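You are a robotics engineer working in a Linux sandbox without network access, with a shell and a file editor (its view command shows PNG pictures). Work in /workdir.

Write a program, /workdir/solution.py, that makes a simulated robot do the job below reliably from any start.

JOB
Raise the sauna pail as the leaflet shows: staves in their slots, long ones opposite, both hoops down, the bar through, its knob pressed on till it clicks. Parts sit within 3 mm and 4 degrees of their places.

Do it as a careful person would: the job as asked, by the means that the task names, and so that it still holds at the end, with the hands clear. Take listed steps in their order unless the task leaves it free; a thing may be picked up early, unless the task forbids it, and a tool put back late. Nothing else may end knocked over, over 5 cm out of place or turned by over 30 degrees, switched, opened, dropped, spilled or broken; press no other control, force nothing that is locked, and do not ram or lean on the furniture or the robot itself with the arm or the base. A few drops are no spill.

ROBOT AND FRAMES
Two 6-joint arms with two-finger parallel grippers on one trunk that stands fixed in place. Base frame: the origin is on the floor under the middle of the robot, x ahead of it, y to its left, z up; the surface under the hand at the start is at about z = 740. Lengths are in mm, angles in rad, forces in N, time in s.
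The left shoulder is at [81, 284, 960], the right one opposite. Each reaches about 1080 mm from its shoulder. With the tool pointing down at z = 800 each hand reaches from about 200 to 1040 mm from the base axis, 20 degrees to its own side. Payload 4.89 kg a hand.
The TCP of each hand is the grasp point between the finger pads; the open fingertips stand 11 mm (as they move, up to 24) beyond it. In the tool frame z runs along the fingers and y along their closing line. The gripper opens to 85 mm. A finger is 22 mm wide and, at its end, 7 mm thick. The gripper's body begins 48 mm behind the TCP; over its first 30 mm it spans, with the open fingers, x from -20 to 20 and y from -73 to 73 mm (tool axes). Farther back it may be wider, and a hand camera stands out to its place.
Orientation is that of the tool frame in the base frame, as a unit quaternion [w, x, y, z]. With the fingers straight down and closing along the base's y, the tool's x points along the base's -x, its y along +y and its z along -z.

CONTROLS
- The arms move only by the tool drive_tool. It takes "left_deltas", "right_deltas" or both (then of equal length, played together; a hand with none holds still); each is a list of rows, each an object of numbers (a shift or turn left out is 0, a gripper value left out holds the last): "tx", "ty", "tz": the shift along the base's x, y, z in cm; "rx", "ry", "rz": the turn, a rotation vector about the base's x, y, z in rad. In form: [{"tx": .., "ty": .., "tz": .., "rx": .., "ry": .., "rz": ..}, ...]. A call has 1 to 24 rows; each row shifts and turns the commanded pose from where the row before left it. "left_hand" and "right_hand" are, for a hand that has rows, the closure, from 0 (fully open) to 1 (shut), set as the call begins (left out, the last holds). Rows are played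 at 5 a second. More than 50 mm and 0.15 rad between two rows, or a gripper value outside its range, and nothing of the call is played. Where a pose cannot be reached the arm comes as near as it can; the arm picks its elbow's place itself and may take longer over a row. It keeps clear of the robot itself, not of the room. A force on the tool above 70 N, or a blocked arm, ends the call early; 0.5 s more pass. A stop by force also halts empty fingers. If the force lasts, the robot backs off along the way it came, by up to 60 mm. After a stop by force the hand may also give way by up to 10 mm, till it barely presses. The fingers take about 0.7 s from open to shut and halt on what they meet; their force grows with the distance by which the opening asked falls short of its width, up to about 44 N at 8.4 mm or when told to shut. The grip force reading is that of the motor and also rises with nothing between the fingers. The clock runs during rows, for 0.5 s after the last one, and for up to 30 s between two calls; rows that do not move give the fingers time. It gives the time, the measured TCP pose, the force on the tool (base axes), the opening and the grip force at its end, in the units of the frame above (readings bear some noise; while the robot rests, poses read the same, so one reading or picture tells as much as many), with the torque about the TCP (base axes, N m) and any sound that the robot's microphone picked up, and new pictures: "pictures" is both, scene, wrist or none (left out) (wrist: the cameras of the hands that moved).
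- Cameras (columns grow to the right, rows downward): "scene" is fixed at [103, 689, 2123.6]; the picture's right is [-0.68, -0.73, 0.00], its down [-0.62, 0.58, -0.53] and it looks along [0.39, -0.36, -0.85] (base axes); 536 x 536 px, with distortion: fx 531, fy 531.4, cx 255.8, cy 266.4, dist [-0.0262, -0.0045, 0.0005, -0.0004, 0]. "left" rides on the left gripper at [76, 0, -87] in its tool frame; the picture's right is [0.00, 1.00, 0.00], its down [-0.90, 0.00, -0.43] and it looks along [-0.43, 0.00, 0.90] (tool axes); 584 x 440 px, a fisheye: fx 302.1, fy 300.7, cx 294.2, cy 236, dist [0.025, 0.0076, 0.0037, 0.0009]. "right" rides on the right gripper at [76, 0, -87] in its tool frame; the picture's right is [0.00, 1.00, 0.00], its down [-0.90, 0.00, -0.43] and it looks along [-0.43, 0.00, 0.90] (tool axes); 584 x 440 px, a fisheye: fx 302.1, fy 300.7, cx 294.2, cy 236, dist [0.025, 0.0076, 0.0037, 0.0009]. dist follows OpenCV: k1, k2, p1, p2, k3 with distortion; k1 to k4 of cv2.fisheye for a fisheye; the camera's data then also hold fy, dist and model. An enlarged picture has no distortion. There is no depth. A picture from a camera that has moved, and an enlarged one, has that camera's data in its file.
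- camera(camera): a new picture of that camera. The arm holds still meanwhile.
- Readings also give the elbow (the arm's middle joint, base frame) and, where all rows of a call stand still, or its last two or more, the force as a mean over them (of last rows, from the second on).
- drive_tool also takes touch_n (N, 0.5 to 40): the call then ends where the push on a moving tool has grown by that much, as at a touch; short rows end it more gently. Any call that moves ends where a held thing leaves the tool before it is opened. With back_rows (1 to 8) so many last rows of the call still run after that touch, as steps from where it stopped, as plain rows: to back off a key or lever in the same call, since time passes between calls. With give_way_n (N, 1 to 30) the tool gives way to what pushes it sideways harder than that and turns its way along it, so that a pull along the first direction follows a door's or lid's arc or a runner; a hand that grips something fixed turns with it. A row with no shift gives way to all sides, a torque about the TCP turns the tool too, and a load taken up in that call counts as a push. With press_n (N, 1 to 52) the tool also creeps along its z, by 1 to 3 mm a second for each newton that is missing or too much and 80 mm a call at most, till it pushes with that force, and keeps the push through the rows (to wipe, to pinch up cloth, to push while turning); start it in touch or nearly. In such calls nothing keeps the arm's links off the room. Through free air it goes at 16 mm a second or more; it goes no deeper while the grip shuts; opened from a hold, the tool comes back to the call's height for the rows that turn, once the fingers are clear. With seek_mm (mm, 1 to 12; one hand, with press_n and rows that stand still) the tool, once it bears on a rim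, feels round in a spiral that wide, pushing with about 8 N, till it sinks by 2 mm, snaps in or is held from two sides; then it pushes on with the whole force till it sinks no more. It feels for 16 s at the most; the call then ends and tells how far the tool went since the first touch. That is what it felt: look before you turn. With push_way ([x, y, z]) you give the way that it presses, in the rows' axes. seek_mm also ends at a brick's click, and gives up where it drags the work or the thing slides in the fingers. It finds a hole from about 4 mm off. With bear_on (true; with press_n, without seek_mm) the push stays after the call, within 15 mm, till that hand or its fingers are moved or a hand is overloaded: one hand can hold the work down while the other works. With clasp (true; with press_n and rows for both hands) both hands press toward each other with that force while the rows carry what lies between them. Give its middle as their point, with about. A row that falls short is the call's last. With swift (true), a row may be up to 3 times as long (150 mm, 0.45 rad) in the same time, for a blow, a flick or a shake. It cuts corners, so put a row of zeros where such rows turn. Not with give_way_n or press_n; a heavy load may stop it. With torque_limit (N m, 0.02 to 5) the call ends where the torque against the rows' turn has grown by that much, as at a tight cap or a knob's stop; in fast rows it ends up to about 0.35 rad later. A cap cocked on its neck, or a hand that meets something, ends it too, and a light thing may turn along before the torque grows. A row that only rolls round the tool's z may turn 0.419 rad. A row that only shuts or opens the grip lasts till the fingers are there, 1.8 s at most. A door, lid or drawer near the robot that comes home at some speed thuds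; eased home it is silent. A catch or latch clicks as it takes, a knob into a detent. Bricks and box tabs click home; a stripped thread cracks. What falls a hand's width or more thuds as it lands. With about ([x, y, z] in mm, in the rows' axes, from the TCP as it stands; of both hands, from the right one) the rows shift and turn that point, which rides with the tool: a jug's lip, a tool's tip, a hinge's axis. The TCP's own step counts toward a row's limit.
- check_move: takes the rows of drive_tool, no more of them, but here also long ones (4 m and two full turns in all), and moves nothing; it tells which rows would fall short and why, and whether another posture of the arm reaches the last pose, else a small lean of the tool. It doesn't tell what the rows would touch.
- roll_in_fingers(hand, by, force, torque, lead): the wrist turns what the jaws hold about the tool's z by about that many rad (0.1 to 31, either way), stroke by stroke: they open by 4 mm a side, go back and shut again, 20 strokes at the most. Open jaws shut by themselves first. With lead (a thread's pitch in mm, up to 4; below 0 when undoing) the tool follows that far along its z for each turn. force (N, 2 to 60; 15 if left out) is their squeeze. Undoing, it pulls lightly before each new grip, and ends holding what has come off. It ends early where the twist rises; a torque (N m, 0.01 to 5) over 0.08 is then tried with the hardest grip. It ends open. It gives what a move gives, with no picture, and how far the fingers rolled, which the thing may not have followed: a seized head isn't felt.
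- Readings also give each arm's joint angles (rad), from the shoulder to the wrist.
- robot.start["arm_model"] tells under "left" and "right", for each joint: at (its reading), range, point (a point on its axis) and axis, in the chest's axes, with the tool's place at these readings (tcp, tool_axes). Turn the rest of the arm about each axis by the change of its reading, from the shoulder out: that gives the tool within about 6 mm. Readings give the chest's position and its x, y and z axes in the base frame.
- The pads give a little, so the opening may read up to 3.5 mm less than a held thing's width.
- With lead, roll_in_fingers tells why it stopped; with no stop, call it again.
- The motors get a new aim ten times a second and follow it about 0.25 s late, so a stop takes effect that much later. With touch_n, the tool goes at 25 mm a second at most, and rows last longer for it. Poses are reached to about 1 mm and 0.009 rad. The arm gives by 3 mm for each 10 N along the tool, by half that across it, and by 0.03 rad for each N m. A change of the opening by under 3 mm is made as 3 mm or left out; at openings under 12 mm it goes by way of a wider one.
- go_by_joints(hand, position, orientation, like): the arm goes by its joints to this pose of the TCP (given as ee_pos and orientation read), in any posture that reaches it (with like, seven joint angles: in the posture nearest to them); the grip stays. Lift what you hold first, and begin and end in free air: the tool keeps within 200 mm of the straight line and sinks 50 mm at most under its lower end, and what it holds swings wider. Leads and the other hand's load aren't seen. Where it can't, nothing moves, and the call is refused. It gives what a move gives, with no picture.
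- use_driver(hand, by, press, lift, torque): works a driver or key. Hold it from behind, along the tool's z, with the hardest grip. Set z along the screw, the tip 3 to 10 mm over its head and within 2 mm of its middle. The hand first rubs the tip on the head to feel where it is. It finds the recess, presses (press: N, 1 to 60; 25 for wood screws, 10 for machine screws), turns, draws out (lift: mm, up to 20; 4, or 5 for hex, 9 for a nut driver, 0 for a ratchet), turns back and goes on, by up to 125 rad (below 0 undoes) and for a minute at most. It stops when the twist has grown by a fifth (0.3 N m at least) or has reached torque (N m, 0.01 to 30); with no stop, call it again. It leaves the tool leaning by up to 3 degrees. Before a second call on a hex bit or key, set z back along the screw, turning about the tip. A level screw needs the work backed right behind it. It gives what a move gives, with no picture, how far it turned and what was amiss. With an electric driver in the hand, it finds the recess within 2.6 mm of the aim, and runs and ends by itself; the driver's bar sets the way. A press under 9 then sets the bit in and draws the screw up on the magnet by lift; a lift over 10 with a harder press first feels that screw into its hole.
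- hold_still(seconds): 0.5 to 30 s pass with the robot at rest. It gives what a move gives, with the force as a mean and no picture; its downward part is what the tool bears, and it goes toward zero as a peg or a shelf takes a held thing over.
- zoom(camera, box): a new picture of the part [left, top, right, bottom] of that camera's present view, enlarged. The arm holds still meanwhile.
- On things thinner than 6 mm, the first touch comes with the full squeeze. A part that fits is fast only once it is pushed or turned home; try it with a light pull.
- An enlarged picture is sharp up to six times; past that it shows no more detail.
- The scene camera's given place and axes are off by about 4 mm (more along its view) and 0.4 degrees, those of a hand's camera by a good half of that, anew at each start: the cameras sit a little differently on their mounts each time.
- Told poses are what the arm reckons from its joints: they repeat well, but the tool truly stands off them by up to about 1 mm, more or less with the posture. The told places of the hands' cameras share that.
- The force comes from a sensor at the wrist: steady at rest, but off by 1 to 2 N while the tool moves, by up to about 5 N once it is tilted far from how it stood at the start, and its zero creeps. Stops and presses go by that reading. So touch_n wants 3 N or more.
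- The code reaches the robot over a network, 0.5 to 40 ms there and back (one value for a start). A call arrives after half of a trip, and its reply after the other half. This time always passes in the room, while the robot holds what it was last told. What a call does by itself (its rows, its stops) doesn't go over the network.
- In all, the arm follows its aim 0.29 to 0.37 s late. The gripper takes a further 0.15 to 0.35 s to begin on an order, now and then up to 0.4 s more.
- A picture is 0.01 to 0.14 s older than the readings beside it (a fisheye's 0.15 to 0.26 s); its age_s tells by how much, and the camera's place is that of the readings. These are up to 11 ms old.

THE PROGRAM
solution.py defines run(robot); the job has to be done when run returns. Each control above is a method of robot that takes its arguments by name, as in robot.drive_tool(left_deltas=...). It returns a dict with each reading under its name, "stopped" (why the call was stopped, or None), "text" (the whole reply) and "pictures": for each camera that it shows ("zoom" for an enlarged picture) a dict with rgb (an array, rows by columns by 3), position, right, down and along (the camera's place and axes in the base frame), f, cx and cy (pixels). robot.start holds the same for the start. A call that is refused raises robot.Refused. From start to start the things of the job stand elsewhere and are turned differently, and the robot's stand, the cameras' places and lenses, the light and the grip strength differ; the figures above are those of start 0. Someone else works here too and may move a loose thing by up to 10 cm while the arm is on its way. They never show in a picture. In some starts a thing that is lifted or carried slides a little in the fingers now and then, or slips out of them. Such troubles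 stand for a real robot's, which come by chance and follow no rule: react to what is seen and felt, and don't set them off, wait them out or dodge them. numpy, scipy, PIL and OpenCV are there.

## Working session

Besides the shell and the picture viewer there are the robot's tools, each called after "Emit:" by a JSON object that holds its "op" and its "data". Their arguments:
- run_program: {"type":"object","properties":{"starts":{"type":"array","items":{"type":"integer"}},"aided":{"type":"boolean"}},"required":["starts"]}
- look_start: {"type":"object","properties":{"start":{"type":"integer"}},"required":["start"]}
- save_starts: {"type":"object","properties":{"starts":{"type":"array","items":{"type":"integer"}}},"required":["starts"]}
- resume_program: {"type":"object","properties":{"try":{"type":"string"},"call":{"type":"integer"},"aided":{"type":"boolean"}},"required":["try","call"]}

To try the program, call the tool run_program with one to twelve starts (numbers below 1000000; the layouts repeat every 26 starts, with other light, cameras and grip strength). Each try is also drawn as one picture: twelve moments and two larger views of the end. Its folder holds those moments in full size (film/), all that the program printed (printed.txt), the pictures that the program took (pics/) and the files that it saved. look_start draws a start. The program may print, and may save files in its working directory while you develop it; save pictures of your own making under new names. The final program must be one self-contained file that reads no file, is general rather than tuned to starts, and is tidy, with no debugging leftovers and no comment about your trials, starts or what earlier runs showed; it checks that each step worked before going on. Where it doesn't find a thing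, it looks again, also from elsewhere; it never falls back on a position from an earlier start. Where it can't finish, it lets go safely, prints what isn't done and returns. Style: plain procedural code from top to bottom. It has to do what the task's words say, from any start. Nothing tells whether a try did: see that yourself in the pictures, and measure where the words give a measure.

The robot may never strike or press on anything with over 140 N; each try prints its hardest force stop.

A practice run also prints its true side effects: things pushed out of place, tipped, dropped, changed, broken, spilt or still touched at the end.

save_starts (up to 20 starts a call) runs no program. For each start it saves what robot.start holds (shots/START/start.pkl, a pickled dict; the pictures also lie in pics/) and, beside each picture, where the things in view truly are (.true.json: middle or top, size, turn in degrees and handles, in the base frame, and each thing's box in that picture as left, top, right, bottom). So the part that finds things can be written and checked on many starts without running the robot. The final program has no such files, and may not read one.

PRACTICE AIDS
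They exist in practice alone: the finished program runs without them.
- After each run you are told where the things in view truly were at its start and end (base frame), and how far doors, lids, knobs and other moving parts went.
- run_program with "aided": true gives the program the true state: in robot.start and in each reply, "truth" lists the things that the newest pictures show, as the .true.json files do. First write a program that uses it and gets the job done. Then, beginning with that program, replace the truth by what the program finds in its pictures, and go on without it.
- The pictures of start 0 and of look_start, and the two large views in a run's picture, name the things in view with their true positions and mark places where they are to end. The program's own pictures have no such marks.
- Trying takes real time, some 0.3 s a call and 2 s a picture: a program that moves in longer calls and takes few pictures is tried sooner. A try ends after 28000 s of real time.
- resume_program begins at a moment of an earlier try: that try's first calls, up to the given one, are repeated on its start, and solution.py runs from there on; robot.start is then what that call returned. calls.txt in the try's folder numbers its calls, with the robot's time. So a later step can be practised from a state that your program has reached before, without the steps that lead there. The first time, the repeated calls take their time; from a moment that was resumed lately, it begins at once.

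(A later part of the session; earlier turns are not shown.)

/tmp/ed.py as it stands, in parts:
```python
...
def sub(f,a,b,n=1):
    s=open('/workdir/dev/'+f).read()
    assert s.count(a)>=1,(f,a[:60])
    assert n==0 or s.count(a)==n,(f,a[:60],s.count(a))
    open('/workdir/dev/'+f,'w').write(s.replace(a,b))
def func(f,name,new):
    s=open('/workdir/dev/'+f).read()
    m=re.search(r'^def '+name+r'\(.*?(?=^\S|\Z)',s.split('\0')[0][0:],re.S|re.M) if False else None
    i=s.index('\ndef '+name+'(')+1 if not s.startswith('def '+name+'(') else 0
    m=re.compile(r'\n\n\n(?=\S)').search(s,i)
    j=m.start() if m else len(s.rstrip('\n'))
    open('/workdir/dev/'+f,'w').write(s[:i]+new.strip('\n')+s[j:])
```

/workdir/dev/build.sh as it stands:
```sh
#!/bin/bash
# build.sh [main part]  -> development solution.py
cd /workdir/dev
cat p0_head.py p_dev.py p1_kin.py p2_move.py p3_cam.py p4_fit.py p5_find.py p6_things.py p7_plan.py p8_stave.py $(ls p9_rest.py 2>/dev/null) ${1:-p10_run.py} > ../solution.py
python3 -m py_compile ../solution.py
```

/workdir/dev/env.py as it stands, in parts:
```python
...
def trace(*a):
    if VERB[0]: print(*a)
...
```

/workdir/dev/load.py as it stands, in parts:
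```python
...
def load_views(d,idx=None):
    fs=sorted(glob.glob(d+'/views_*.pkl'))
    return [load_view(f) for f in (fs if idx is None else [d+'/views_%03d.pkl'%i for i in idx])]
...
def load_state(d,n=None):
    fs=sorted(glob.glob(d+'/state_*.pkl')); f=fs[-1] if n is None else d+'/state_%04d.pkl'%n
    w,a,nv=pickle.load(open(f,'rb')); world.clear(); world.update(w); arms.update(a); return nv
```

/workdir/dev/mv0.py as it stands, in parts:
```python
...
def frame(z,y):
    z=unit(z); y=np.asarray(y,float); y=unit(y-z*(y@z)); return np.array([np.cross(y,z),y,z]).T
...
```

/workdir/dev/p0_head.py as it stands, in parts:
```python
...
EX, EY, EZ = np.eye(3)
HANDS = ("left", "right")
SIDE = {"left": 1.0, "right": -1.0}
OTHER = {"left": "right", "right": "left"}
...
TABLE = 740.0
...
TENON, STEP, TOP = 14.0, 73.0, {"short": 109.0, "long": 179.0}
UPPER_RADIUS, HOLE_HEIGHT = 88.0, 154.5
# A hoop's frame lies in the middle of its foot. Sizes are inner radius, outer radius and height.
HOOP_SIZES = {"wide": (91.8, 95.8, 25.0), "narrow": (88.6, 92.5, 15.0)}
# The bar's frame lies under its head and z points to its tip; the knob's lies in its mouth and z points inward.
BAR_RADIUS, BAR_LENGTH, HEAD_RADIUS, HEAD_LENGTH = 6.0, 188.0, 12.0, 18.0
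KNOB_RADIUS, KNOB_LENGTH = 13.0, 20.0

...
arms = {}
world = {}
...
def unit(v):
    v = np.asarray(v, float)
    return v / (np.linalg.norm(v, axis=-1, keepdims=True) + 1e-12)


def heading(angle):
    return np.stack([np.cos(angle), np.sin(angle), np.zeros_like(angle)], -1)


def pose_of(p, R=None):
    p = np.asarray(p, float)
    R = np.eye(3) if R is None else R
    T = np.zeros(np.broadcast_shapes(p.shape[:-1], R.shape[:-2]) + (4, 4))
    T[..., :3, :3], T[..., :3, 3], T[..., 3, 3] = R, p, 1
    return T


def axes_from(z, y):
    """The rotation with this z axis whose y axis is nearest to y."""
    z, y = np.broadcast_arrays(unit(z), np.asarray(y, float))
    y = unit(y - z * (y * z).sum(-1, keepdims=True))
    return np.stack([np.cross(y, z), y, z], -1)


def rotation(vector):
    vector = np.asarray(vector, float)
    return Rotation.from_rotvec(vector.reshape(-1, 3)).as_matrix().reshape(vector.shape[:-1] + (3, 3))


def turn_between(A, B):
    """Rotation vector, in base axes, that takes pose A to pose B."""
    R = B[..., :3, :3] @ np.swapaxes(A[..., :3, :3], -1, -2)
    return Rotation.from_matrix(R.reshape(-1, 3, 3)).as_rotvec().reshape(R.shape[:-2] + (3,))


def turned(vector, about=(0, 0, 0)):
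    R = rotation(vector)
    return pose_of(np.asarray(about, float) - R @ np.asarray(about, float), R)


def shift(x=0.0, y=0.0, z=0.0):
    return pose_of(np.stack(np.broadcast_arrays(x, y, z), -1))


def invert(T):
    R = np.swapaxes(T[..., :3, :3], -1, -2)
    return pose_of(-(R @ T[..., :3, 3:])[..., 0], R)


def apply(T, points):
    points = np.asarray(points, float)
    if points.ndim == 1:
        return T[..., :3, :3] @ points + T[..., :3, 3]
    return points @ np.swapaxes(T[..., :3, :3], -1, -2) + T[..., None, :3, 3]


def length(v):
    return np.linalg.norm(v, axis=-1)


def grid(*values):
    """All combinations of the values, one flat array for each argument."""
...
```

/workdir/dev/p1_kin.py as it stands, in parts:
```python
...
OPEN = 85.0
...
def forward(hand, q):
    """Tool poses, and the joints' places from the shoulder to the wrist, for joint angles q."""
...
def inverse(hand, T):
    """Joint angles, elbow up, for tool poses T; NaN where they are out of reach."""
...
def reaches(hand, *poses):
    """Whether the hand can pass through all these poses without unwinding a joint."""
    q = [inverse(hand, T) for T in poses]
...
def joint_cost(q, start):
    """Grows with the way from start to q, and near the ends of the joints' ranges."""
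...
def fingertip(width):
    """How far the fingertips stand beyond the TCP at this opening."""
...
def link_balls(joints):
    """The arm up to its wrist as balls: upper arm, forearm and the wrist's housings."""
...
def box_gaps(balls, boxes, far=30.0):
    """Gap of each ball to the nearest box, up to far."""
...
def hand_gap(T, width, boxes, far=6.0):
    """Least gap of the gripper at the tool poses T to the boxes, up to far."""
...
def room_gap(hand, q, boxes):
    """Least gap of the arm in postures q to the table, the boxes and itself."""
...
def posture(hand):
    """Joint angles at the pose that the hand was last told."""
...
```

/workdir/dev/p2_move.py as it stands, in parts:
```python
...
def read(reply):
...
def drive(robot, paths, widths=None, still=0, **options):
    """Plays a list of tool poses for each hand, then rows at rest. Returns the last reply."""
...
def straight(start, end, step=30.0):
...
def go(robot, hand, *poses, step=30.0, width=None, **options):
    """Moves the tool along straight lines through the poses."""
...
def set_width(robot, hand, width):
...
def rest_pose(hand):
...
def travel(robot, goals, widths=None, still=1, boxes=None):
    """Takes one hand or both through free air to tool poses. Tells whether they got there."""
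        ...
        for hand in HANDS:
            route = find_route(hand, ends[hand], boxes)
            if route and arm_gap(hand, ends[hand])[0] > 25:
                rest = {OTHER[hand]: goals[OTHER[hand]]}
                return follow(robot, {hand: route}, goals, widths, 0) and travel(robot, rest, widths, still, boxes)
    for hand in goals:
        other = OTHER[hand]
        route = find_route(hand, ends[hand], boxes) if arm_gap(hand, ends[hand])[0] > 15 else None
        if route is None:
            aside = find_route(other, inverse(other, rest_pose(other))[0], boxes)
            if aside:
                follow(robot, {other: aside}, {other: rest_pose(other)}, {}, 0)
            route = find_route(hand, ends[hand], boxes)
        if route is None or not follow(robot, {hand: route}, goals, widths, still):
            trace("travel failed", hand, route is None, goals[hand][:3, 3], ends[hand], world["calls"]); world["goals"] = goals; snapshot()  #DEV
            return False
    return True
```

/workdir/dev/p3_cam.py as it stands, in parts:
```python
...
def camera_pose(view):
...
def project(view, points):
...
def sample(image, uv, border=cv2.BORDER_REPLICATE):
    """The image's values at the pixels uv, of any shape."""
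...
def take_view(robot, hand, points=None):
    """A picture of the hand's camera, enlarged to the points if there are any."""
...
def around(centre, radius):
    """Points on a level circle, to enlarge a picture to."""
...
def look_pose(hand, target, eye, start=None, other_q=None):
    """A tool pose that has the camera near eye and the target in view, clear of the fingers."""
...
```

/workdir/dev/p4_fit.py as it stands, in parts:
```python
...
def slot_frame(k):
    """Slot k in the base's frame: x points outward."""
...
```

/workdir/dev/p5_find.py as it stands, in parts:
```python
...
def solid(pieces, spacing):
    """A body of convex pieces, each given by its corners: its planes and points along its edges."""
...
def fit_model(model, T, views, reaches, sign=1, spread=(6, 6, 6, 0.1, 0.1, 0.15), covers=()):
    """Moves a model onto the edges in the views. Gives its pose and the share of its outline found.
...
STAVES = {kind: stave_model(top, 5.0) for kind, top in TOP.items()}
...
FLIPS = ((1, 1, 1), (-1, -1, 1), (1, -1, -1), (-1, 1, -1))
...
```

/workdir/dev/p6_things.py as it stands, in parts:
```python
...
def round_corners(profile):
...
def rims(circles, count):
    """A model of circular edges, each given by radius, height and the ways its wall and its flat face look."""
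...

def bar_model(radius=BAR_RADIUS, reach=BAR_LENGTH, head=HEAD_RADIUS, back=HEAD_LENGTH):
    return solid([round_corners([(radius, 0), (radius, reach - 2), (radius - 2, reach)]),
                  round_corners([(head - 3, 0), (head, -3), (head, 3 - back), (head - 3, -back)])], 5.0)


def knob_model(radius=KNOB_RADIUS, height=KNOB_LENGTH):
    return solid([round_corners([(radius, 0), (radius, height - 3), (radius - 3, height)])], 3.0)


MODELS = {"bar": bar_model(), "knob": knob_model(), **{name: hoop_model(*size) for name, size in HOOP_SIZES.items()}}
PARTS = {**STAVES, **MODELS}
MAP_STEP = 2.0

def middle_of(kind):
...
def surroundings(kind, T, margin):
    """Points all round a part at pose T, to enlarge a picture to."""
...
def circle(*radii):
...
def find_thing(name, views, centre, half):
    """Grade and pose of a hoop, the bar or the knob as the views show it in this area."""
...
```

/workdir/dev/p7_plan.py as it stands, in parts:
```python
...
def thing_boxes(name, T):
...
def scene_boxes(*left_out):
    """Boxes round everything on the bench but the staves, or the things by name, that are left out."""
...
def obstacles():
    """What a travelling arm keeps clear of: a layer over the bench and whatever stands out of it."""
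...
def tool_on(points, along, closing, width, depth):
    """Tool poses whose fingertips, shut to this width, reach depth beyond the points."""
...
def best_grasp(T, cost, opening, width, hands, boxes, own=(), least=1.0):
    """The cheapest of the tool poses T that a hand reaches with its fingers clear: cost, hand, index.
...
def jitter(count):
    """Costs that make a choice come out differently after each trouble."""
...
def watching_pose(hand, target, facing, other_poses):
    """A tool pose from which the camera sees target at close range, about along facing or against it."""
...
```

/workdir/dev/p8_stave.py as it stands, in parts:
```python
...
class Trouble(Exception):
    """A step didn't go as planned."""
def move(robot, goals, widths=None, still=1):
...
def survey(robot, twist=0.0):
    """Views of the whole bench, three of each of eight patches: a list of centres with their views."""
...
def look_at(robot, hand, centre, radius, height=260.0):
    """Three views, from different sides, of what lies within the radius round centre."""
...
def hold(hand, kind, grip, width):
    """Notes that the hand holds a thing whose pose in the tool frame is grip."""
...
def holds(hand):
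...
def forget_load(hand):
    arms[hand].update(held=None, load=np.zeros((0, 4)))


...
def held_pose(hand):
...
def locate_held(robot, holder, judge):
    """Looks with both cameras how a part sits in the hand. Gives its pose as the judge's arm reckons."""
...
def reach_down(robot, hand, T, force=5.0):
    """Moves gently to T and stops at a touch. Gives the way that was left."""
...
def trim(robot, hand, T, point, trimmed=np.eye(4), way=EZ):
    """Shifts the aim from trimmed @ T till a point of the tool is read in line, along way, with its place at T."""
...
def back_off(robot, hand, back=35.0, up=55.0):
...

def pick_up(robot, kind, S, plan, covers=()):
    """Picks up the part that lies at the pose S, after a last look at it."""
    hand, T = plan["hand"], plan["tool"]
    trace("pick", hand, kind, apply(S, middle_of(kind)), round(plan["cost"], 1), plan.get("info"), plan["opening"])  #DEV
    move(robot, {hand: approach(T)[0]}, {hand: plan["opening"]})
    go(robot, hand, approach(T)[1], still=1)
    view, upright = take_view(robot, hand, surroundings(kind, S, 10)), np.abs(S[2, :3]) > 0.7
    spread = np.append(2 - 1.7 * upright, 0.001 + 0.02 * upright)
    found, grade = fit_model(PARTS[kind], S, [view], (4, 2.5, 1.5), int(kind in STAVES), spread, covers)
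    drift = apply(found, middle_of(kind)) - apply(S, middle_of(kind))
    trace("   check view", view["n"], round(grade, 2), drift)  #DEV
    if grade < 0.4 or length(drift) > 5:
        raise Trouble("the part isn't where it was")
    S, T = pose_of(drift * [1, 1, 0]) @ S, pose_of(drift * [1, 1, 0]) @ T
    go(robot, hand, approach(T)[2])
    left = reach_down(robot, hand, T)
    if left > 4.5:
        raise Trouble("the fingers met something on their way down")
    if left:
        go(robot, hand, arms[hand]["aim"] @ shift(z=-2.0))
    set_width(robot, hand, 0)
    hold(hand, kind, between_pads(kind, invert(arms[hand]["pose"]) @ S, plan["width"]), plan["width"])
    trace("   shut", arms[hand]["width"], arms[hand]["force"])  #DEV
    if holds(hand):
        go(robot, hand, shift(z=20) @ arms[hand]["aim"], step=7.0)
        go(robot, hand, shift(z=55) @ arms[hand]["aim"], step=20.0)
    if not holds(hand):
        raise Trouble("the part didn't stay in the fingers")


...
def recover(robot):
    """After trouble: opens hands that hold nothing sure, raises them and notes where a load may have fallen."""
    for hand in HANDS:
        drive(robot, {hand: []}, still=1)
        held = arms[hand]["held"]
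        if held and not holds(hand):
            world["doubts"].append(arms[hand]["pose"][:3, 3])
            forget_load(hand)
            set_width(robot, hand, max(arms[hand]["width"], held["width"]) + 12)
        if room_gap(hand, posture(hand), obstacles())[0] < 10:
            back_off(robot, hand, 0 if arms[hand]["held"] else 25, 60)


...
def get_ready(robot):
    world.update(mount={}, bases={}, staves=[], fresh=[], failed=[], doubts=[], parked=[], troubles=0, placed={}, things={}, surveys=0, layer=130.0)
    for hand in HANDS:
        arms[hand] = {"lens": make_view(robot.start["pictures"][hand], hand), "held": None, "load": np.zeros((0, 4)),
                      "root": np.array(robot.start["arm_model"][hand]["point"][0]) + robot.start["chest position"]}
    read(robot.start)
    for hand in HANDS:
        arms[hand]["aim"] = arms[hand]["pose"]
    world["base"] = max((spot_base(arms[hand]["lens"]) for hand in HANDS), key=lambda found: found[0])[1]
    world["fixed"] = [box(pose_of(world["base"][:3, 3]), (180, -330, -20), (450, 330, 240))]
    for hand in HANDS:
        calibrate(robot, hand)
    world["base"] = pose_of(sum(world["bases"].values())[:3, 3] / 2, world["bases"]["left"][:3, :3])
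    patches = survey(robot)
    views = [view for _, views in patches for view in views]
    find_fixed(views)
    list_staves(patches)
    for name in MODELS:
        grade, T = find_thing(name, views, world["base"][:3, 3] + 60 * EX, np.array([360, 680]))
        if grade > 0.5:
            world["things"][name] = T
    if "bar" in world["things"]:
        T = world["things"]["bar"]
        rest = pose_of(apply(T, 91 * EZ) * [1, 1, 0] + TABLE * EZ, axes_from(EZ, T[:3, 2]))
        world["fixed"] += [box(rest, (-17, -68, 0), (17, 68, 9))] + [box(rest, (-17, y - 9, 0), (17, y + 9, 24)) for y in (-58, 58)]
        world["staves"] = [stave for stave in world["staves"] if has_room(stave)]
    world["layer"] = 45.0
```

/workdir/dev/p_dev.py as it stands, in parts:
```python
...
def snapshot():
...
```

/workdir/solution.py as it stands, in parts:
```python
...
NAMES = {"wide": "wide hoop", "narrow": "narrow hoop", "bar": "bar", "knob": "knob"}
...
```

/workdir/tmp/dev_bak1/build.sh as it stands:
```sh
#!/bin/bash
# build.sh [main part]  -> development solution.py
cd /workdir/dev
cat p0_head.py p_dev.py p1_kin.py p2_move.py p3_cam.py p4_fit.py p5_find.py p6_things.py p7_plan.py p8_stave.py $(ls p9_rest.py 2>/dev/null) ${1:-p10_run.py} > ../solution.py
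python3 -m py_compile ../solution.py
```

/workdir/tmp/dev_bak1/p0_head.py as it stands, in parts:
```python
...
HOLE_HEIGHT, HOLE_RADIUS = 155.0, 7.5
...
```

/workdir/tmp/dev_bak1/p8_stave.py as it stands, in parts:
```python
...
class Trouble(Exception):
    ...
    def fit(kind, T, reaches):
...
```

View /workdir/tmp/a.png

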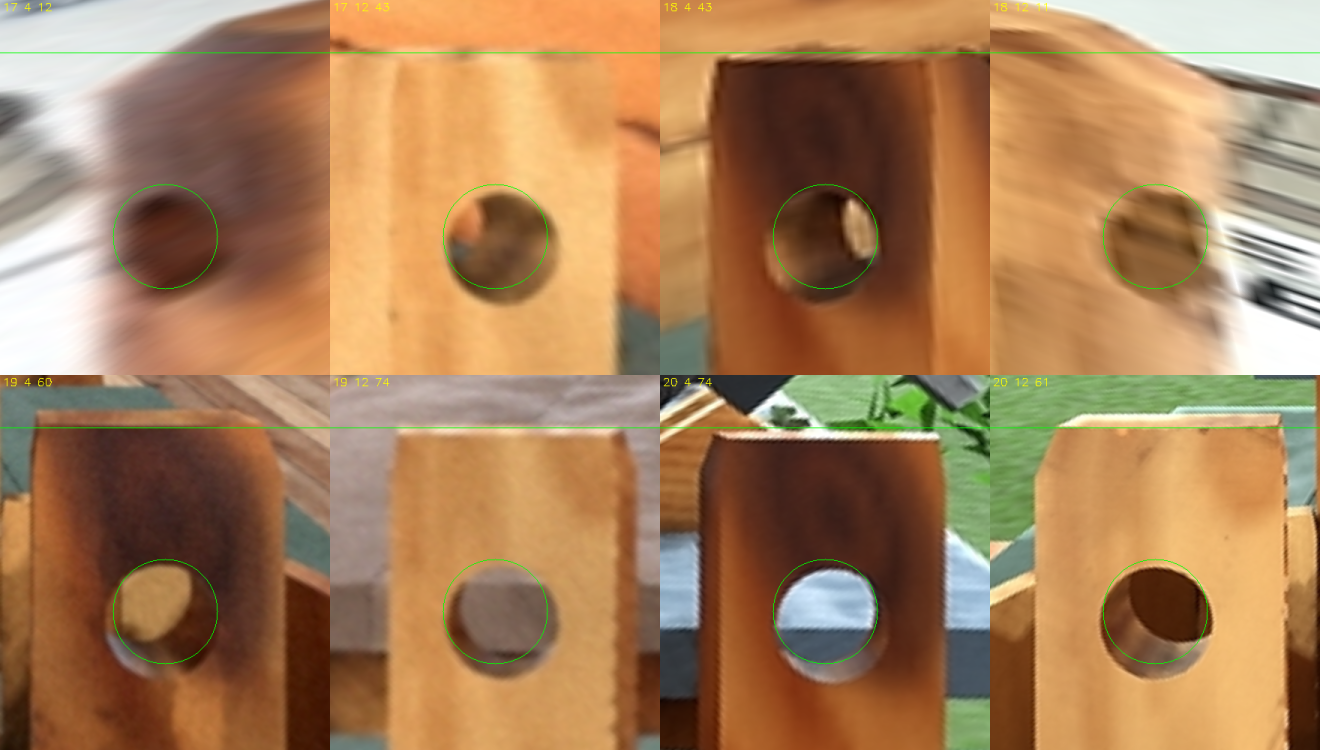

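```bash
cd /workdir; cp -r dev tmp/dev_bak2; cat dev/ed.py
cat > tmp/edit1.py <<'E'
exec(open('/workdir/dev/ed.py').read())
sub('p0_head.py','UPPER_RADIUS, HOLE_HEIGHT = 88.0, 154.5','LOWER_RADIUS, UPPER_RADIUS, HOLE_HEIGHT, HOLE_RADIUS = 91.0, 88.0, 153.0, 7.5\nLONG_SLOTS = (4, 12)')
sub('p0_head.py','''"narrow": (88.6, 92.5, 15.0)}
''','''"narrow": (88.6, 92.5, 15.0)}
HOOP_SEATS = {"wide": 0.0, "narrow": STEP}
''')
sub('p0_head.py','KNOB_RADIUS, KNOB_LENGTH = 13.0, 20.0','KNOB_RADIUS, KNOB_LENGTH, MOUTH_RADIUS = 13.0, 20.0, 7.5\nNAMES = {"wide": "wide hoop", "narrow": "narrow hoop", "bar": "bar", "knob": "knob"}')
sub('p2_move.py','''        if route is None:
            aside''','''        if route is None and not arms[other]["engaged"]:
            aside''')
sub('p8_stave.py','"held": None, "load": np.zeros((0, 4)),\n','"held": None, "load": np.zeros((0, 4)), "engaged": False,\n')
sub('p8_stave.py','''def pick_up(robot, kind, S, plan, covers=()):
    """Picks up the part that lies at the pose S, after a last look at it."""''','''def take(robot, kind, S, plan, covers=()):
    """Shuts the fingers on the part that is at the pose S, after a last look at it."""''')
sub('p8_stave.py','''    trace("   shut", arms[hand]["width"], arms[hand]["force"])  #DEV
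    if holds(hand):''','''    trace("   shut", arms[hand]["width"], arms[hand]["force"])  #DEV


def pick_up(robot, kind, S, plan, covers=()):
    hand = plan["hand"]
    take(robot, kind, S, plan, covers)
    if holds(hand):''')
func('p6_things.py','bar_model','''def with_rims(model, circles, T=np.eye(4)):
    """The model with circular edges added, which are given as for rims in the frame T."""
    more = rims(circles, 16)
    more.update(points=apply(T, more["points"]), tangents=more["tangents"] @ T[:3, :3].T, normals=more["normals"] @ T[:3, :3].T)
    return {**model, **{key: np.concatenate([model[key], more[key]]) for key in ("points", "tangents", "normals", "shares")}}


def bar_model():
    shaft = [(BAR_RADIUS, 0), (BAR_RADIUS, BAR_LENGTH - 2), (BAR_RADIUS - 2, BAR_LENGTH)]
    head = [(HEAD_RADIUS - 3, 0), (HEAD_RADIUS, -3), (HEAD_RADIUS, 3 - HEAD_LENGTH), (HEAD_RADIUS - 3, -HEAD_LENGTH)]
    return solid([round_corners(shaft), round_corners(head)], 5.0)
''')
func('p6_things.py','knob_model','''def knob_model():
    body = round_corners([(KNOB_RADIUS, 0), (KNOB_RADIUS, KNOB_LENGTH - 3), (KNOB_RADIUS - 3, KNOB_LENGTH)])
    return with_rims(solid([body], 3.0), [(MOUTH_RADIUS, 0, -1, -1)])


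def ear_model():
    """A long stave with only the edges above the short ones, and the rims of its hole."""
    model = STAVES["long"]
    high = model["points"][:, 2] > TOP["short"] + 8
    model = {**model, **{key: model[key][high] for key in ("points", "tangents", "normals", "shares")}}
    return with_rims(model, [(HOLE_RADIUS, -7, -1, -1), (HOLE_RADIUS, 3.8, -1, 1)], pose_of(HOLE_HEIGHT * EZ, axes_from(EX, EY)))
''')
sub('p6_things.py','MAP_STEP = 2.0','''EAR = ear_model()
WALL = solid([round_corners([(LOWER_RADIUS - 1.5, 0), (LOWER_RADIUS - 1.5, STEP), (UPPER_RADIUS - 3, TOP["short"])])], 50.0)
MAP_STEP = 2.0''')
E
python3 tmp/edit1.py
cat > dev/p9_rest.py <<'E'
# ---------------------------------------------------------------- fetching hoops, bar and knob
BAR_HOME = pose_of([0, UPPER_RADIUS, HOLE_HEIGHT], axes_from(-EY, EX))


def thing_way(name, hand):
    """Poses of a thing at the pail: where it starts on its way in, and how far the hand takes it."""
    base = world["bases"][hand]
    if name in HOOP_SIZES:
        return [base @ shift(z=TOP["long"] + 25), base @ shift(z=TOP["short"] + 13 - HOOP_SIZES[name][2])]
    if name == "bar":
        return [base @ BAR_HOME @ shift(z=-BAR_LENGTH - 20), base @ BAR_HOME]
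    return [base @ BAR_HOME @ shift(z=BAR_LENGTH + 110), base @ BAR_HOME @ shift(z=2 * UPPER_RADIUS)]


def thing_grasps(name):
    """Tool poses, in a thing's frame and short of their roll round its axis, with their costs and the width."""
    if name in HOOP_SIZES:
        inner, outer, height = HOOP_SIZES[name]
        return tool_on([(inner + outer) / 2, 0, height], -EZ, np.array([EX, -EX]), 4.5, 11), np.zeros(2), 4.5
    width, way = (2 * HEAD_RADIUS, 1) if name == "bar" else (2 * KNOB_RADIUS, -1)
    pitch, side = grid(np.radians([0, 15, 30, 45, 60]), [1, -1])
    along = np.cos(pitch)[:, None] * EX + np.sin(pitch)[:, None] * way * EZ
    depth = 7 - 4 * pitch
    back = 1.5 + 11 * np.cos(pitch) + depth * np.sin(pitch)
    T = tool_on(-way * back[:, None] * EZ, along, side[:, None] * EY, width, depth)
    return T, ((pitch - (0.26 if name == "bar" else 0.8)) / 0.4) ** 2 + 2 * (way * T[:, 2, 0] > 0), width


def rolled(grasps):
    """The grasps in all their rolls round the z axis; the roll is the first index."""
    return np.array([turned(k * np.pi / 16 * EZ) @ grasps for k in range(32)])


def fitting_grasp(name, hand, grasp, width):
    """Cost and roll of a grasp with which the hand can best take the thing on its way at the pail."""
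    grasps, boxes = rolled(grasp), scene_boxes(name)
    start, end = (S @ grasps for S in thing_way(name, hand))
    good = reaches(hand, end, start)
    good[good] = hand_gap(end[good], width + 14, boxes) > -1
    good[good] = box_gaps(link_balls(forward(hand, inverse(hand, end[good]))[1]), boxes).min(1, initial=30) > 10
    cost = 0.3 * joint_cost(inverse(hand, end), inverse(hand, rest_pose(hand))) + 2 * (1 + end[:, 2, 2])
    cost = np.where(good, cost + (6 - hand_gap(end, width + 40, boxes, 6.0)) / 8, np.inf)
    return cost.min(), grasps[cost.argmin()]


def plan_thing(name, S):
    """The best way to take a thing at the pose S so that the same hand can fit it."""
    grasps, costs, width = thing_grasps(name)
    best = {"cost": np.inf}
    for hand in {"bar": ["left"], "knob": ["right"]}.get(name, HANDS):
        cost = np.tile(costs + [fitting_grasp(name, hand, grasp, width)[0] for grasp in grasps], 32)
        T = (S @ rolled(grasps)).reshape(-1, 4, 4)
        cost = np.where(T[:, 2, 2] < -0.45, cost + 30 * T[:, 2, 1] ** 2 + jitter(len(T)), np.inf)
        total, _, k = best_grasp(T, cost, width + 22, width, {hand: 0}, scene_boxes(name), thing_boxes(name, S), 0.5)
        if total < best["cost"]:
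            best = {"cost": total, "hand": hand, "tool": T[k], "opening": width + 22, "width": width}
            best["info"] = (T[k][:3, 2], T[k][:3, 0])  #DEV
    if not np.isfinite(best["cost"]):
        raise Trouble("the %s can't be taken where it is" % NAMES[name])
    return best


def look_for_thing(robot, name):
    """Finds a thing where it was last, else round there, else anywhere on the bench; the last look is a close one."""
    things, near = world["things"], 55.0 if name == "knob" else 125.0
    radius = near if name in things else None
    for _ in range(7):
        if radius:
            centre = np.append(apply(things[name], middle_of(name))[:2], TABLE + 12)
            views = look_at(robot, "left" if centre[1] > 0 else "right", centre, radius, max(200, 1.9 * radius))
            grade, T = find_thing(name, views, centre, radius)
        else:
            world["surveys"] += 1
            views = [view for _, views in survey(robot, 0.7 * world["surveys"]) for view in views]
            grade, T = find_thing(name, views, world["base"][:3, 3] + 60 * EX, np.array([360, 680]))
        if grade < 0.55:
            radius = near + 120 if radius == near else None
            continue
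        things[name] = T
        if radius == near and length(apply(T, middle_of(name))[:2] - centre[:2]) < 30:
            return T
        radius = near
    raise Trouble("the %s wasn't found" % NAMES[name])


def require_hold(hand):
    if not holds(hand):
        raise Trouble("the part slipped out of the %s hand" % hand)


def bring(robot, name):
    """Takes a thing to the pail and looks how it sits in the hand. Gives the hand and its pose in the thing's frame."""
    hand = next((hand for hand in HANDS if arms[hand]["held"]), None)
    if hand is None:
        S = look_for_thing(robot, name)
        plan = plan_thing(name, S)
        pick_up(robot, name, S, plan)
        hand = plan["hand"]
        del world["things"][name]
    held, other = arms[hand]["held"], OTHER[hand]
    cost, grasp = fitting_grasp(name, hand, invert(held["grip"]), held["width"])
    hold(hand, name, invert(grasp), held["width"])
    way = thing_way(name, hand)
    watching = watching_pose(other, apply(way[0], middle_of(name)), EY if name == "knob" else EX, [S @ grasp for S in way])
    trace("bring", name, hand, round(cost, 1), (way[1] @ grasp)[:3, 3], (way[1] @ grasp)[:3, 2], inverse(hand, way[1] @ grasp)[0])  #DEV
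    move(robot, {hand: way[0] @ grasp, other: watching}, {other: OPEN}, still=2)
    require_hold(hand)
    locate_held(robot, hand, hand)
    return hand, invert(arms[hand]["held"]["grip"])


def let_go(robot, hand):
    width = arms[hand]["held"]["width"]
    forget_load(hand)
    set_width(robot, hand, width + 14)


def view_pail(robot, points, eyes):
    """Views of points at the pail from eyes, given as hand and place from the points' middle.

    Points, places and the views' cameras are in the pail's frame.
    """
    target, views = (points.min(0) + points.max(0)) / 2, []
    for hand, eye in eyes:
        base, other = world["bases"][hand], OTHER[hand]
        other_q = posture(other)[None] if arms[other]["engaged"] else None
        T = look_pose(hand, apply(base, target), apply(base, target + eye), other_q=other_q)
        if T is not None and travel(robot, {hand: T}, {hand: OPEN}, still=2):
            views.append(take_view(robot, hand, apply(base, points)))
            views[-1]["told"] = invert(base) @ views[-1]["told"]
    if len(views) < 2:
        raise Trouble("no place to look at the pail from")
    return views


# ---------------------------------------------------------------- the hoops
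def lower_hoop(robot, name):
    """Lowers a hoop round the staves as far as the fingers can go, and lets it slide from there."""
    hand, grasp = bring(robot, name)
    high, _ = thing_way(name, hand)
    tips = apply(grasp, fingertip(arms[hand]["width"]) * EZ)[2]
    go(robot, hand, high @ grasp)
    world["at pail"] = name
    trimmed = np.eye(4)
    for height in (TOP["long"] + 5, TOP["long"] - 20, TOP["short"] + 10, TOP["short"] + 2 - tips):
        T = world["bases"][hand] @ shift(z=height) @ grasp
        left = reach_down(robot, hand, trimmed @ T, 4.0)
        trace("   down", height, left, (invert(world["bases"][hand]) @ held_pose(hand))[:3, 3], arms[hand]["force"], arms[hand]["moment"], world["calls"])  #DEV
        if left > 3:
            break
        if height > TOP["short"]:
            trimmed = trim(robot, hand, T, invert(grasp)[:3, 3], trimmed)
    require_hold(hand)
    if height - 3 + left > TOP["long"] - 15:
        go(robot, hand, high @ grasp, step=10.0)
        raise Trouble("the %s didn't pass the long staves" % NAMES[name])
    let_go(robot, hand)
    go(robot, hand, shift(z=90) @ arms[hand]["aim"])


def spot_hoop(name, views):
    """Grade and pose, in the pail's frame, of the hoop as it hangs round the staves."""
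    _, outer, height = HOOP_SIZES[name]
    z, tilt, way = grid(np.arange(HOOP_SEATS[name], TOP["long"], 3), np.radians([0, 3, 6, 10, 15]), np.arange(8) * np.pi / 4)
    poses, darkness = pose_of(z[:, None] * EZ, rotation(tilt[:, None] * heading(way))), 0
    for view in views:
        ring, light = circle(outer)[::3], np.log(view["rgb"][..., 1] + np.float32(15))
        ring = ring[(unit(camera_pose(view)[:3, 3] - ring) * unit(ring)).sum(1) > 0.3]
        for level, weight in ((0.2 * height, -1), (0.8 * height, -1), (-4, 1), (height + 7, 1)):
            darkness = darkness + weight * sample(light, project(view, apply(poses, ring + level * EZ))).mean(1)
    starts = [shift(z=HOOP_SEATS[name]), poses[darkness.argmax()]]
    fits = [fit_model(MODELS[name], T, views, (4, 2.5, 1.5, 1.0), 0, (3, 3, 3, 0.05, 0.05, 0.001), [(WALL, np.eye(4))]) for T in starts]
    trace("hoop", name, "views", views[0].get("n"), round(darkness.max() / len(views), 2), starts[1][2, 3], [(round(g, 2), T[:3, 3], T[:2, 2]) for T, g in fits])  #DEV
    T, grade = max(fits, key=lambda fit: fit[1])
    return grade, T


def press_hoop(robot, name, T):
    """Presses with shut fingers on the high side of a hoop that has stuck at the pose T in the pail's frame."""
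    inner, _, height = HOOP_SIZES[name]
    angle, tilt = grid(np.arange(32) * np.pi / 16, np.radians([10, 18, 28]))
    out = heading(angle)
    corners = apply(T, (inner + 0.4) * out + height * EZ)
    along = -np.cos(tilt)[:, None] * EZ - np.sin(tilt)[:, None] * out
    tools = tool_on(corners, along, np.cross(out, EZ), 0, 0) @ shift(x=11)
    stroke = np.minimum(corners[:, 2] - height - HOOP_SEATS[name], 25) + 5
    best, boxes = (np.inf, None, None), scene_boxes(name)
    for hand in HANDS:
        way = [world["bases"][hand] @ pose_of(far * out + np.reshape(up, (-1, 1)) * EZ) @ tools
               for far, up in ((30, 90), (15, 12), (0, 8), (0, -stroke))]
        good = reaches(hand, *way)
        for poses in way:
            good[good] = hand_gap(poses[good], 0, boxes) > -1
        cost = 4 * tilt - corners[:, 2] + 0.5 * joint_cost(inverse(hand, way[2]), inverse(hand, rest_pose(hand)))
        cost = np.where(good, cost + 2 * np.cos(angle - world["pressed at"]), np.inf)
        if cost.min() < best[0]:
            best, k = (cost.min(), hand, [poses[cost.argmin()] for poses in way]), cost.argmin()
    _, hand, way = best
    if hand is None:
        raise Trouble("the %s can't be reached where it sticks" % NAMES[name])
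    world["pressed at"] = angle[k]
    move(robot, {hand: way[0]}, {hand: 0})
    go(robot, hand, way[1])
    reach_down(robot, hand, way[2])
    trimmed = trim(robot, hand, way[2], fingertip(0) * EZ)
    left = reach_down(robot, hand, trimmed @ way[3], 18.0)
    trace("   pressed", hand, np.degrees([angle[k], tilt[k]]), "stroke", stroke[k], "left", left, arms[hand]["force"])  #DEV
    go(robot, hand, way[1], way[0], step=15.0)


def fit_hoop(robot, name):
    """One move towards having the hoop down on its seat."""
    if world["at pail"] != name or any(arms[hand]["held"] for hand in HANDS):
        lower_hoop(robot, name)
    points = np.vstack([around(z * EZ, 108) for z in (-8, TOP["long"])])
    grade, T = spot_hoop(name, view_pail(robot, points, [(hand, (x, y * SIDE[hand], 150)) for x, y in ((-220, 130), (60, 250)) for hand in HANDS]))
    if grade < 0.5:
        world["at pail"] = None
        raise Trouble("the %s isn't round the staves" % NAMES[name])
    if apply(T, circle(HOOP_SIZES[name][0]))[:, 2].max() > HOOP_SEATS[name] + 2.5:
        press_hoop(robot, name, T)
    else:
        world["things"][name] = world["base"] @ T
        world["fitted"].append(name)


# ---------------------------------------------------------------- the bar
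def spot_bar(views, guesses):
    """Grade and pose of the bar at the pail and the middles of the two holes, all in the pail's frame."""
    ears, spread = [slot_frame(slot) for slot in LONG_SLOTS], (6, 6, 6, 0.05, 0.05, 0.001)
    covers = [(STAVES["long"], T) for T in ears]
    bar, grade = max((fit_model(MODELS["bar"], T, views, (6, 3, 1.8, 1.0), 0, spread, covers) for T in guesses), key=lambda fit: fit[1])
    holes = []
    for T in ears:
        fits = [fit_model(EAR, T @ turned(lean * EY), views, (3, 1.8, 1.0), 0, (1, 0.5, 0.7, 0.007, 0.015, 0.015), [(MODELS["bar"], bar)])
                for lean in (0, -0.025, 0.025, -0.05, 0.05)]
        found, clear = max(fits, key=lambda fit: fit[1])
        holes.append(apply(found if clear > 0.45 else T, [-1.5, 0, HOLE_HEIGHT]))
        trace("   ear", round(clear, 2), holes[-1])  #DEV
    trace("   bar views", views[0].get("n"), round(grade, 2), "head", bar[:3, 3], "tip", apply(bar, BAR_LENGTH * EZ), "holes in bar", apply(invert(bar), holes).ravel())  #DEV
    return grade, bar, np.array(holes)


def view_bar(robot, bar):
    """Views of the long staves' tops and of the bar at about this pose, from the near side and from above."""
    points = np.vstack([surroundings("bar", bar, 14), np.stack(grid([-25, 25], [-125, 100], [TOP["short"], TOP["long"] + 8]), -1)])
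    eyes = [("right", (-240, -50, 70)), ("right", (-30, -70, 250))]
    world["eyes turned"] = not world["eyes turned"]
    if not arms["left"]["engaged"]:
        eyes += [("left", (-200, 110, 110))]
    return view_pail(robot, points, eyes[::-1] if world["eyes turned"] else eyes)


def sight_held_bar(robot):
    """Looks where the held bar and the holes are. Gives the holes in the pail's frame and in the bar's."""
    base, held = world["bases"]["left"], arms["left"]["held"]
    guess = invert(base) @ held_pose("left")
    grade, bar, holes = spot_bar(view_bar(robot, guess), [guess @ turned(sag * guess[0, :3]) for sag in (0, -0.04, 0.04)])
    require_hold("left")
    if grade < 0.45:
        raise Trouble("the bar wasn't seen clearly")
    trace("      moved in hand", apply(invert(guess) @ bar, [[0, 0, 0], [0, 0, BAR_LENGTH]]).ravel())  #DEV
    hold("left", "bar", invert(arms["left"]["pose"]) @ base @ bar, held["width"])
    return holes, apply(invert(bar), holes)


def guide_bar(robot, holes, tip_y):
    """Brings the held bar, by the readings, in line with the holes and its tip to this y of the pail's frame."""
    base, way = world["bases"]["left"], unit(holes[1] - holes[0])
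    head = holes[0] + way * ((tip_y - holes[0, 1]) / way[1] - BAR_LENGTH)
    for gain in (1.0, 0.8, 0.7, 0.6):
        bar = invert(base) @ held_pose("left")
        change = invert(bar) @ pose_of(head, axes_from(way, bar[:3, 1]))
        ends = np.array([[0, 0, 0], [0, 0, BAR_LENGTH]])
        misses = apply(change, ends) - ends
        trace("      guide", tip_y, misses.ravel(), arms["left"]["force"])  #DEV
        if length(misses[:, :2]).max() < 0.7 and abs(misses[0, 2]) < 1.5:
            return
        change = pose_of(gain * change[:3, 3], rotation(gain * turn_between(np.eye(4), change)))
        if reach_down(robot, "left", base @ bar @ change @ invert(base @ bar) @ arms["left"]["aim"], 6.0) > 4:
            raise Trouble("the bar met something")
        require_hold("left")


def push_bar(robot, way):
    """Moves the held bar along its length."""
    left = reach_down(robot, "left", pose_of(way * held_pose("left")[:3, 2]) @ arms["left"]["aim"], 3.5)
    trace("      push", round(way, 1), "left", left, arms["left"]["force"])  #DEV
    require_hold("left")


def pass_hole(robot, k, holes):
    """Gets the bar's tip into the first or the second hole. Gives the holes as last seen."""
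    before = apply(slot_frame(LONG_SLOTS[k]), -1.5 * EX)[1] + 13
    for aside in 2.0 * np.array([(0, 0, 0), (0, 0, 0), (0, 0, 1), (0, 0, -1), (1, 0, 0), (-1, 0, 0)]):
        guide_bar(robot, holes, before)
        for _ in range(3):
            holes, seen = sight_held_bar(robot)
            guide_bar(robot, holes + np.outer(np.arange(2) >= k, aside), before)
            if length(seen[k, :2]) < 2.5:
                break
        push_bar(robot, 17)
        _, seen = sight_held_bar(robot)
        if seen[k, 2] < BAR_LENGTH + 1 and length(seen[k, :2]) < 3.5:
            return holes
        push_bar(robot, seen[k, 2] - BAR_LENGTH - 16)
    raise Trouble("the bar didn't find its hole")


def thread_bar(robot, name):
    """One move towards having the bar through both long staves, with its head against the left one."""
    holes = np.array([apply(slot_frame(slot), [-1.5, 0, HOLE_HEIGHT]) for slot in LONG_SLOTS])
    if world["at pail"] != name:
        _, grasp = bring(robot, name)
        go(robot, "left", thing_way(name, "left")[0] @ grasp)
        world["at pail"] = name
    elif not arms["left"]["held"]:
        guesses = [turned(sag * EX, holes[0]) @ BAR_HOME @ shift(z=-out) for sag in (0, 0.12, 0.24, -0.2) for out in range(0, 130, 10)]
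        grade, bar, holes = spot_bar(view_bar(robot, BAR_HOME @ shift(z=-40)), guesses)
        seen = apply(invert(bar), holes)
        if grade < 0.5 or length(seen[0, :2]) > 5:
            world["at pail"] = None
            world["things"].pop(name, None)
            raise Trouble("the bar isn't in the pail")
        world["things"][name] = world["bases"]["left"] @ bar
        if length(seen[1, :2]) < 4 and seen[1, 2] < BAR_LENGTH - 8:
            world["bar"] = bar
            world["fitted"].append(name)
            return
        take(robot, name, world["things"][name], plan_thing(name, world["things"][name]))
        require_hold("left")
    world["things"].pop(name, None)
    arms["left"]["engaged"] = True
    for k in (0, 1):
        tip_y = apply(invert(world["bases"]["left"]) @ held_pose("left"), BAR_LENGTH * EZ)[1]
        if k == 1 or tip_y > holes[0, 1]:
            for y in np.arange(tip_y - 50, holes[k, 1] + 30, -50):
                guide_bar(robot, holes, y)
            holes = pass_hole(robot, k, holes)
    push_bar(robot, (invert(world["bases"]["left"]) @ held_pose("left"))[1, 3] - UPPER_RADIUS - 0.5)
    world["things"][name] = held_pose("left")
    let_go(robot, "left")
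    back_off(robot, "left")


# ---------------------------------------------------------------- the knob
def pushing_pose(hand, y):
    """The tool pose whose shut fingers stand, from the hand's own side, against the bar's axis at this y."""
    return world["bases"][hand] @ tool_on(np.array([0, y + 11 * SIDE[hand], HOLE_HEIGHT - 1.5]), -EZ, SIDE[hand] * EX, 0, 7)[0]


def squeeze(robot):
    """Presses the knob on against the left hand till it clicks. Tells whether it did."""
    rest = {hand: arms[hand]["pose"] for hand in HANDS}
    aims = {hand: arms[hand]["aim"] for hand in HANDS}
    clicked = False
    for _ in range(50):
        off = {hand: (arms[hand]["pose"] - rest[hand])[:3, 3] for hand in HANDS}
        force = max(arms["left"]["force"][1], -arms["right"]["force"][1])
        trace("   press", off["right"], arms["right"]["force"], "left", off["left"], arms["left"]["force"], arms["right"]["width"])  #DEV
        if clicked or force > 56 or off["right"][1] - off["left"][1] > 24 or not holds("right"):
            break
        steps = {"left": -off["left"] * [0.5, 0.8, 0.5], "right": -off["right"] * [0.5, 0, 0.5] + 1.5 * EY}
        reply = drive(robot, {hand: [pose_of(steps[hand]) @ arms[hand]["aim"]] for hand in HANDS})
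        clicked = "click" in reply["text"]
        if reply["stopped"]:
            break
    aims["right"] = shift(y=off["right"][1] - off["left"][1] - 0.03 * force) @ aims["right"]
    drive(robot, {hand: straight(arms[hand]["aim"], aims[hand], 1.0)[[0, -1]] for hand in HANDS}, still=1)
    trace("   eased", [(arms[hand]["pose"] - rest[hand])[:3, 3] for hand in HANDS], [arms[hand]["force"] for hand in HANDS])  #DEV
    return clicked


def press_knob(robot, name):
    """The left hand backs the bar's head while the right presses the knob on."""
    _, grasp = bring(robot, name)
    snapshot()  #DEV
    tip = apply(world["bar"], BAR_LENGTH * EZ) * [1, 0, 1] + (UPPER_RADIUS - BAR_LENGTH) * EY
    tip = world["bases"]["right"] @ pose_of(tip, BAR_HOME[:3, :3])
    backing = pushing_pose("left", UPPER_RADIUS + HEAD_LENGTH + 0.5)
    move(robot, {"left": shift(y=25, z=50) @ backing, "right": tip @ shift(z=30) @ grasp}, {"left": 0})
    go(robot, "left", shift(y=25) @ backing)
    reach_down(robot, "left", shift(y=5) @ backing, 4.0)
    trimmed = trim(robot, "left", shift(y=5) @ backing, fingertip(0) * EZ, way=0 * EY)
    reach_down(robot, "left", trimmed @ backing, 4.0)
    trace("   backed", arms["left"]["pose"][:3, 3] - backing[:3, 3], arms["left"]["force"])  #DEV
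    reach_down(robot, "right", tip @ shift(z=4) @ grasp)
    trimmed = trim(robot, "right", tip @ shift(z=4) @ grasp, invert(grasp)[:3, 3], way=EY)
    require_hold("right")
    trace("   before", (invert(tip) @ held_pose("right"))[:3, 3])  #DEV
    clicked = squeeze(robot)
    trace("   after", clicked, (invert(tip) @ held_pose("right"))[:3, 3])  #DEV
    if clicked:
        world["things"][name] = held_pose("right")
        let_go(robot, "right")
        world["fitted"].append(name)
        back_off(robot, "right")
    else:
        go(robot, "right", tip @ shift(z=30) @ grasp, step=5.0)
    go(robot, "left", shift(y=20) @ arms["left"]["aim"], shift(y=20, z=60) @ arms["left"]["aim"])
    if not clicked:
        raise Trouble("the knob didn't click")
E
cat > dev/e8.py <<'E'
def resume_state(robot, path):
    w, a, nv = pickle.load(open(path, "rb")); world.update(w); arms.update(a)
    for hand in HANDS: arms[hand].setdefault("engaged", False)
    for k, v in {"at pail": None, "fitted": [], "pressed at": 0.0, "eyes turned": False}.items(): world.setdefault(k, v)
    read(robot.start)


def run(robot):
    p = robot.start["left_ee_pos"]
    for d, n in ((19, 792), (23, 829), (2, 816), (9, 1068)):
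        f = "/workdir/runs/012_start%d/state_%04d.pkl" % (d, n)
        if length(pickle.load(open(f, "rb"))[1]["left"]["pose"][:3, 3] - p) < 2: break
    resume_state(robot, f)
    try:
        for name, step in (("wide", fit_hoop), ("narrow", fit_hoop), ("bar", thread_bar), ("knob", press_knob)):
            world["troubles"] = 0
            for _ in range(8):
                try:
                    step(robot, name)
                except Trouble as t:
                    trace("TROUBLE", t); world["troubles"] += 1
                    if world["troubles"] > 1: raise
                    recover(robot)
                if name in world["fitted"]: break
            snapshot()
    except Trouble as t:
        print(t)
    spot_bar(view_bar(robot, BAR_HOME), [BAR_HOME])
    move(robot, {h: rest_pose(h) for h in HANDS})
E
python3 - <<'E'
exec(open('/workdir/dev/ed.py').read())
sub('p8_stave.py','arms[hand].update(held=None, load=np.zeros((0, 4)))','arms[hand].update(held=None, load=np.zeros((0, 4)), engaged=False)')
sub('p8_stave.py','''        if room_gap(hand, posture(hand), obstacles())[0] < 10:''','''        if room_gap(hand, posture(hand), obstacles())[0] < 10 and not arms[hand]["engaged"]:''')
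E
cat > tmp/t5.py <<'E'
exec(open('/workdir/dev/env.py').read())
d='/workdir/runs/014_start19'
def pv(idx):
    V=load_views(d,idx)
    for v in V: v['told']=invert(world['bases'][v['camera']])@v['told']
    return V
load_state(d,908)
for n,idx in (('wide',[7,8,9,10]),('narrow',[7,8,9,10]),('wide',[17,18,19,20]),('narrow',[17,18,19,20])):
    t=time.time(); spot_hoop(n,pv(idx)); print(round(time.time()-t,1))
holes = np.array([apply(slot_frame(slot), [-1.5, 0, HOLE_HEIGHT]) for slot in LONG_SLOTS])
guesses = [turned(sag * EX, holes[0]) @ BAR_HOME @ shift(z=-out) for sag in (0, 0.12, 0.24, -0.2) for out in range(0, 130, 10)]
t=time.time(); spot_bar(pv([33,34,35]),guesses); print(time.time()-t)
spot_bar(pv([17,18,19]),guesses)
V=load_views(d,[31,32]); v=pickle.load(open(d+'/views_031.pkl','rb')); T=v['arms']['right']['pose']@v['held']['right']['grip']
for F in FLIPS[::2]:
    S=T@shift(z=10)@np.diag(F+(1,))@shift(z=-10); print(fit_model(MODELS['knob'],S,V,(5,3,1.8,1),0,(6,6,6,.03,.03,.001))[1])
E
python3 tmp/t5.py; dev/build.sh e8.py
```

```text
import re
def sub(f,a,b,n=1):
    s=open('/workdir/dev/'+f).read()
    assert s.count(a)>=1,(f,a[:60])
    assert n==0 or s.count(a)==n,(f,a[:60],s.count(a))
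    open('/workdir/dev/'+f,'w').write(s.replace(a,b))
def func(f,name,new):
    s=open('/workdir/dev/'+f).read()
    m=re.search(r'^def '+name+r'\(.*?(?=^\S|\Z)',s.split('\0')[0][0:],re.S|re.M) if False else None
    i=s.index('\ndef '+name+'(')+1 if not s.startswith('def '+name+'(') else 0
    m=re.compile(r'\n\n\n(?=\S)').search(s,i)
    j=m.start() if m else len(s.rstrip('\n'))
    open('/workdir/dev/'+f,'w').write(s[:i]+new.strip('\n')+s[j:])
hoop wide views 7 1.18 123.0 [(np.float64(0.62), array([ 0.2 , -0.09, -0.15]), array([-0.  ,  0.01])), (np.float64(0.36), array([ -0.23,  -0.68, 123.13]), array([-0.01,  0.  ]))]
0.1
hoop narrow views 7 1.13 121.0 [(np.float64(0.32), array([ 0.87, -0.08, 73.78]), array([-0.01, -0.01])), (np.float64(0.32), array([ -0.01,  -0.91, 120.81]), array([-0.01,  0.01]))]
0.1
hoop wide views 17 1.73 75.0 [(np.float64(0.58), array([-0.83,  0.42,  0.79]), array([ 0.01, -0.01])), (np.float64(0.34), array([-0.42,  0.29, 76.55]), array([0.01, 0.  ]))]
0.1
hoop narrow views 17 1.87 76.0 [(np.float64(0.61), array([ 0.41, -0.02, 73.17]), array([0., 0.])), (np.float64(0.61), array([ 0.42, -0.05, 73.16]), array([0., 0.]))]
0.1
   ear 0.83 [  0.44  80.52 152.11]
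   ear 0.86 [  0.91 -86.77 152.37]
   bar views 33 0.65 head [  0.84 107.19 156.43] tip [ -0.32 -78.91 129.84] holes in bar [  0.51  -0.24  27.02 -23.41   1.26 192.58]
0.9976227283477783
   ear 0.82 [  0.33  82.19 152.14]
   ear 0.85 [  0.92 -82.33 152.47]
   bar views 17 0.39 head [ -0.77 144.53 152.12] tip [ -0.68 -43.46 150.44] holes in bar [ -0.58   1.07  62.34  -2.38   1.57 226.85]
0.8939250305385478
0.8016009194395136
```

```bash
cd /workdir; python3 - <<'E'
exec(open('/workdir/dev/ed.py').read())
sub('p9_rest.py','''    starts = [shift(z=HOOP_SEATS[name]), poses[darkness.argmax()]]
''','''    starts = [shift(z=HOOP_SEATS[name])] + [poses[k[darkness[k].argmax()]] for k in np.array_split(np.arange(len(z)), 10)]
''')
sub('p9_rest.py','''round(darkness.max() / len(views), 2), starts[1][2, 3], [(round(g, 2), T[:3, 3], T[:2, 2]) for T, g in fits])''','''[(round(float(g), 2), round(float(T[2, 3]))) for T, g in fits], max(fits, key=lambda f: f[1])[0][:3, 2:].T.ravel())''')
sub('p9_rest.py','''    if grade < 0.5:
        world["at pail"] = None
        raise Trouble("the %s isn't round''','''    if grade < 0.45:
        world["at pail"] = None
        raise Trouble("the %s isn't round''')
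E
python3 tmp/t5.py | head -8 | cut -c1-250; dev/build.sh e8.py
```

```text
hoop wide views 7 [(0.62, 0), (0.58, 0), (0.31, 17), (0.22, 35), (0.23, 59), (0.29, 77), (0.32, 105), (0.36, 123), (0.33, 126), (0.33, 147), (0.35, 177)] [-0.    0.01  1.    0.2  -0.09 -0.15]
0.3
hoop narrow views 7 [(0.32, 74), (0.29, 75), (0.25, 91), (0.29, 94), (0.33, 115), (0.32, 121), (0.34, 127), (0.32, 136), (0.33, 148), (0.36, 160), (0.39, 175)] [  0.12   0.12   0.98  -0.16  -0.02 175.01]
0.3
hoop wide views 17 [(0.58, 1), (0.58, 0), (0.3, 17), (0.27, 51), (0.29, 68), (0.34, 77), (0.33, 95), (0.36, 123), (0.34, 126), (0.33, 147), (0.35, 171)] [ 0.03  0.    1.   -1.2  -0.01 -0.18]
0.3
hoop narrow views 17 [(0.61, 73), (0.61, 73), (0.37, 83), (0.29, 101), (0.35, 115), (0.34, 120), (0.34, 127), (0.34, 142), (0.34, 148), (0.34, 166), (0.39, 175)] [ 0.    0.    1.    0.41 -0.02 73.17]
0.3
```

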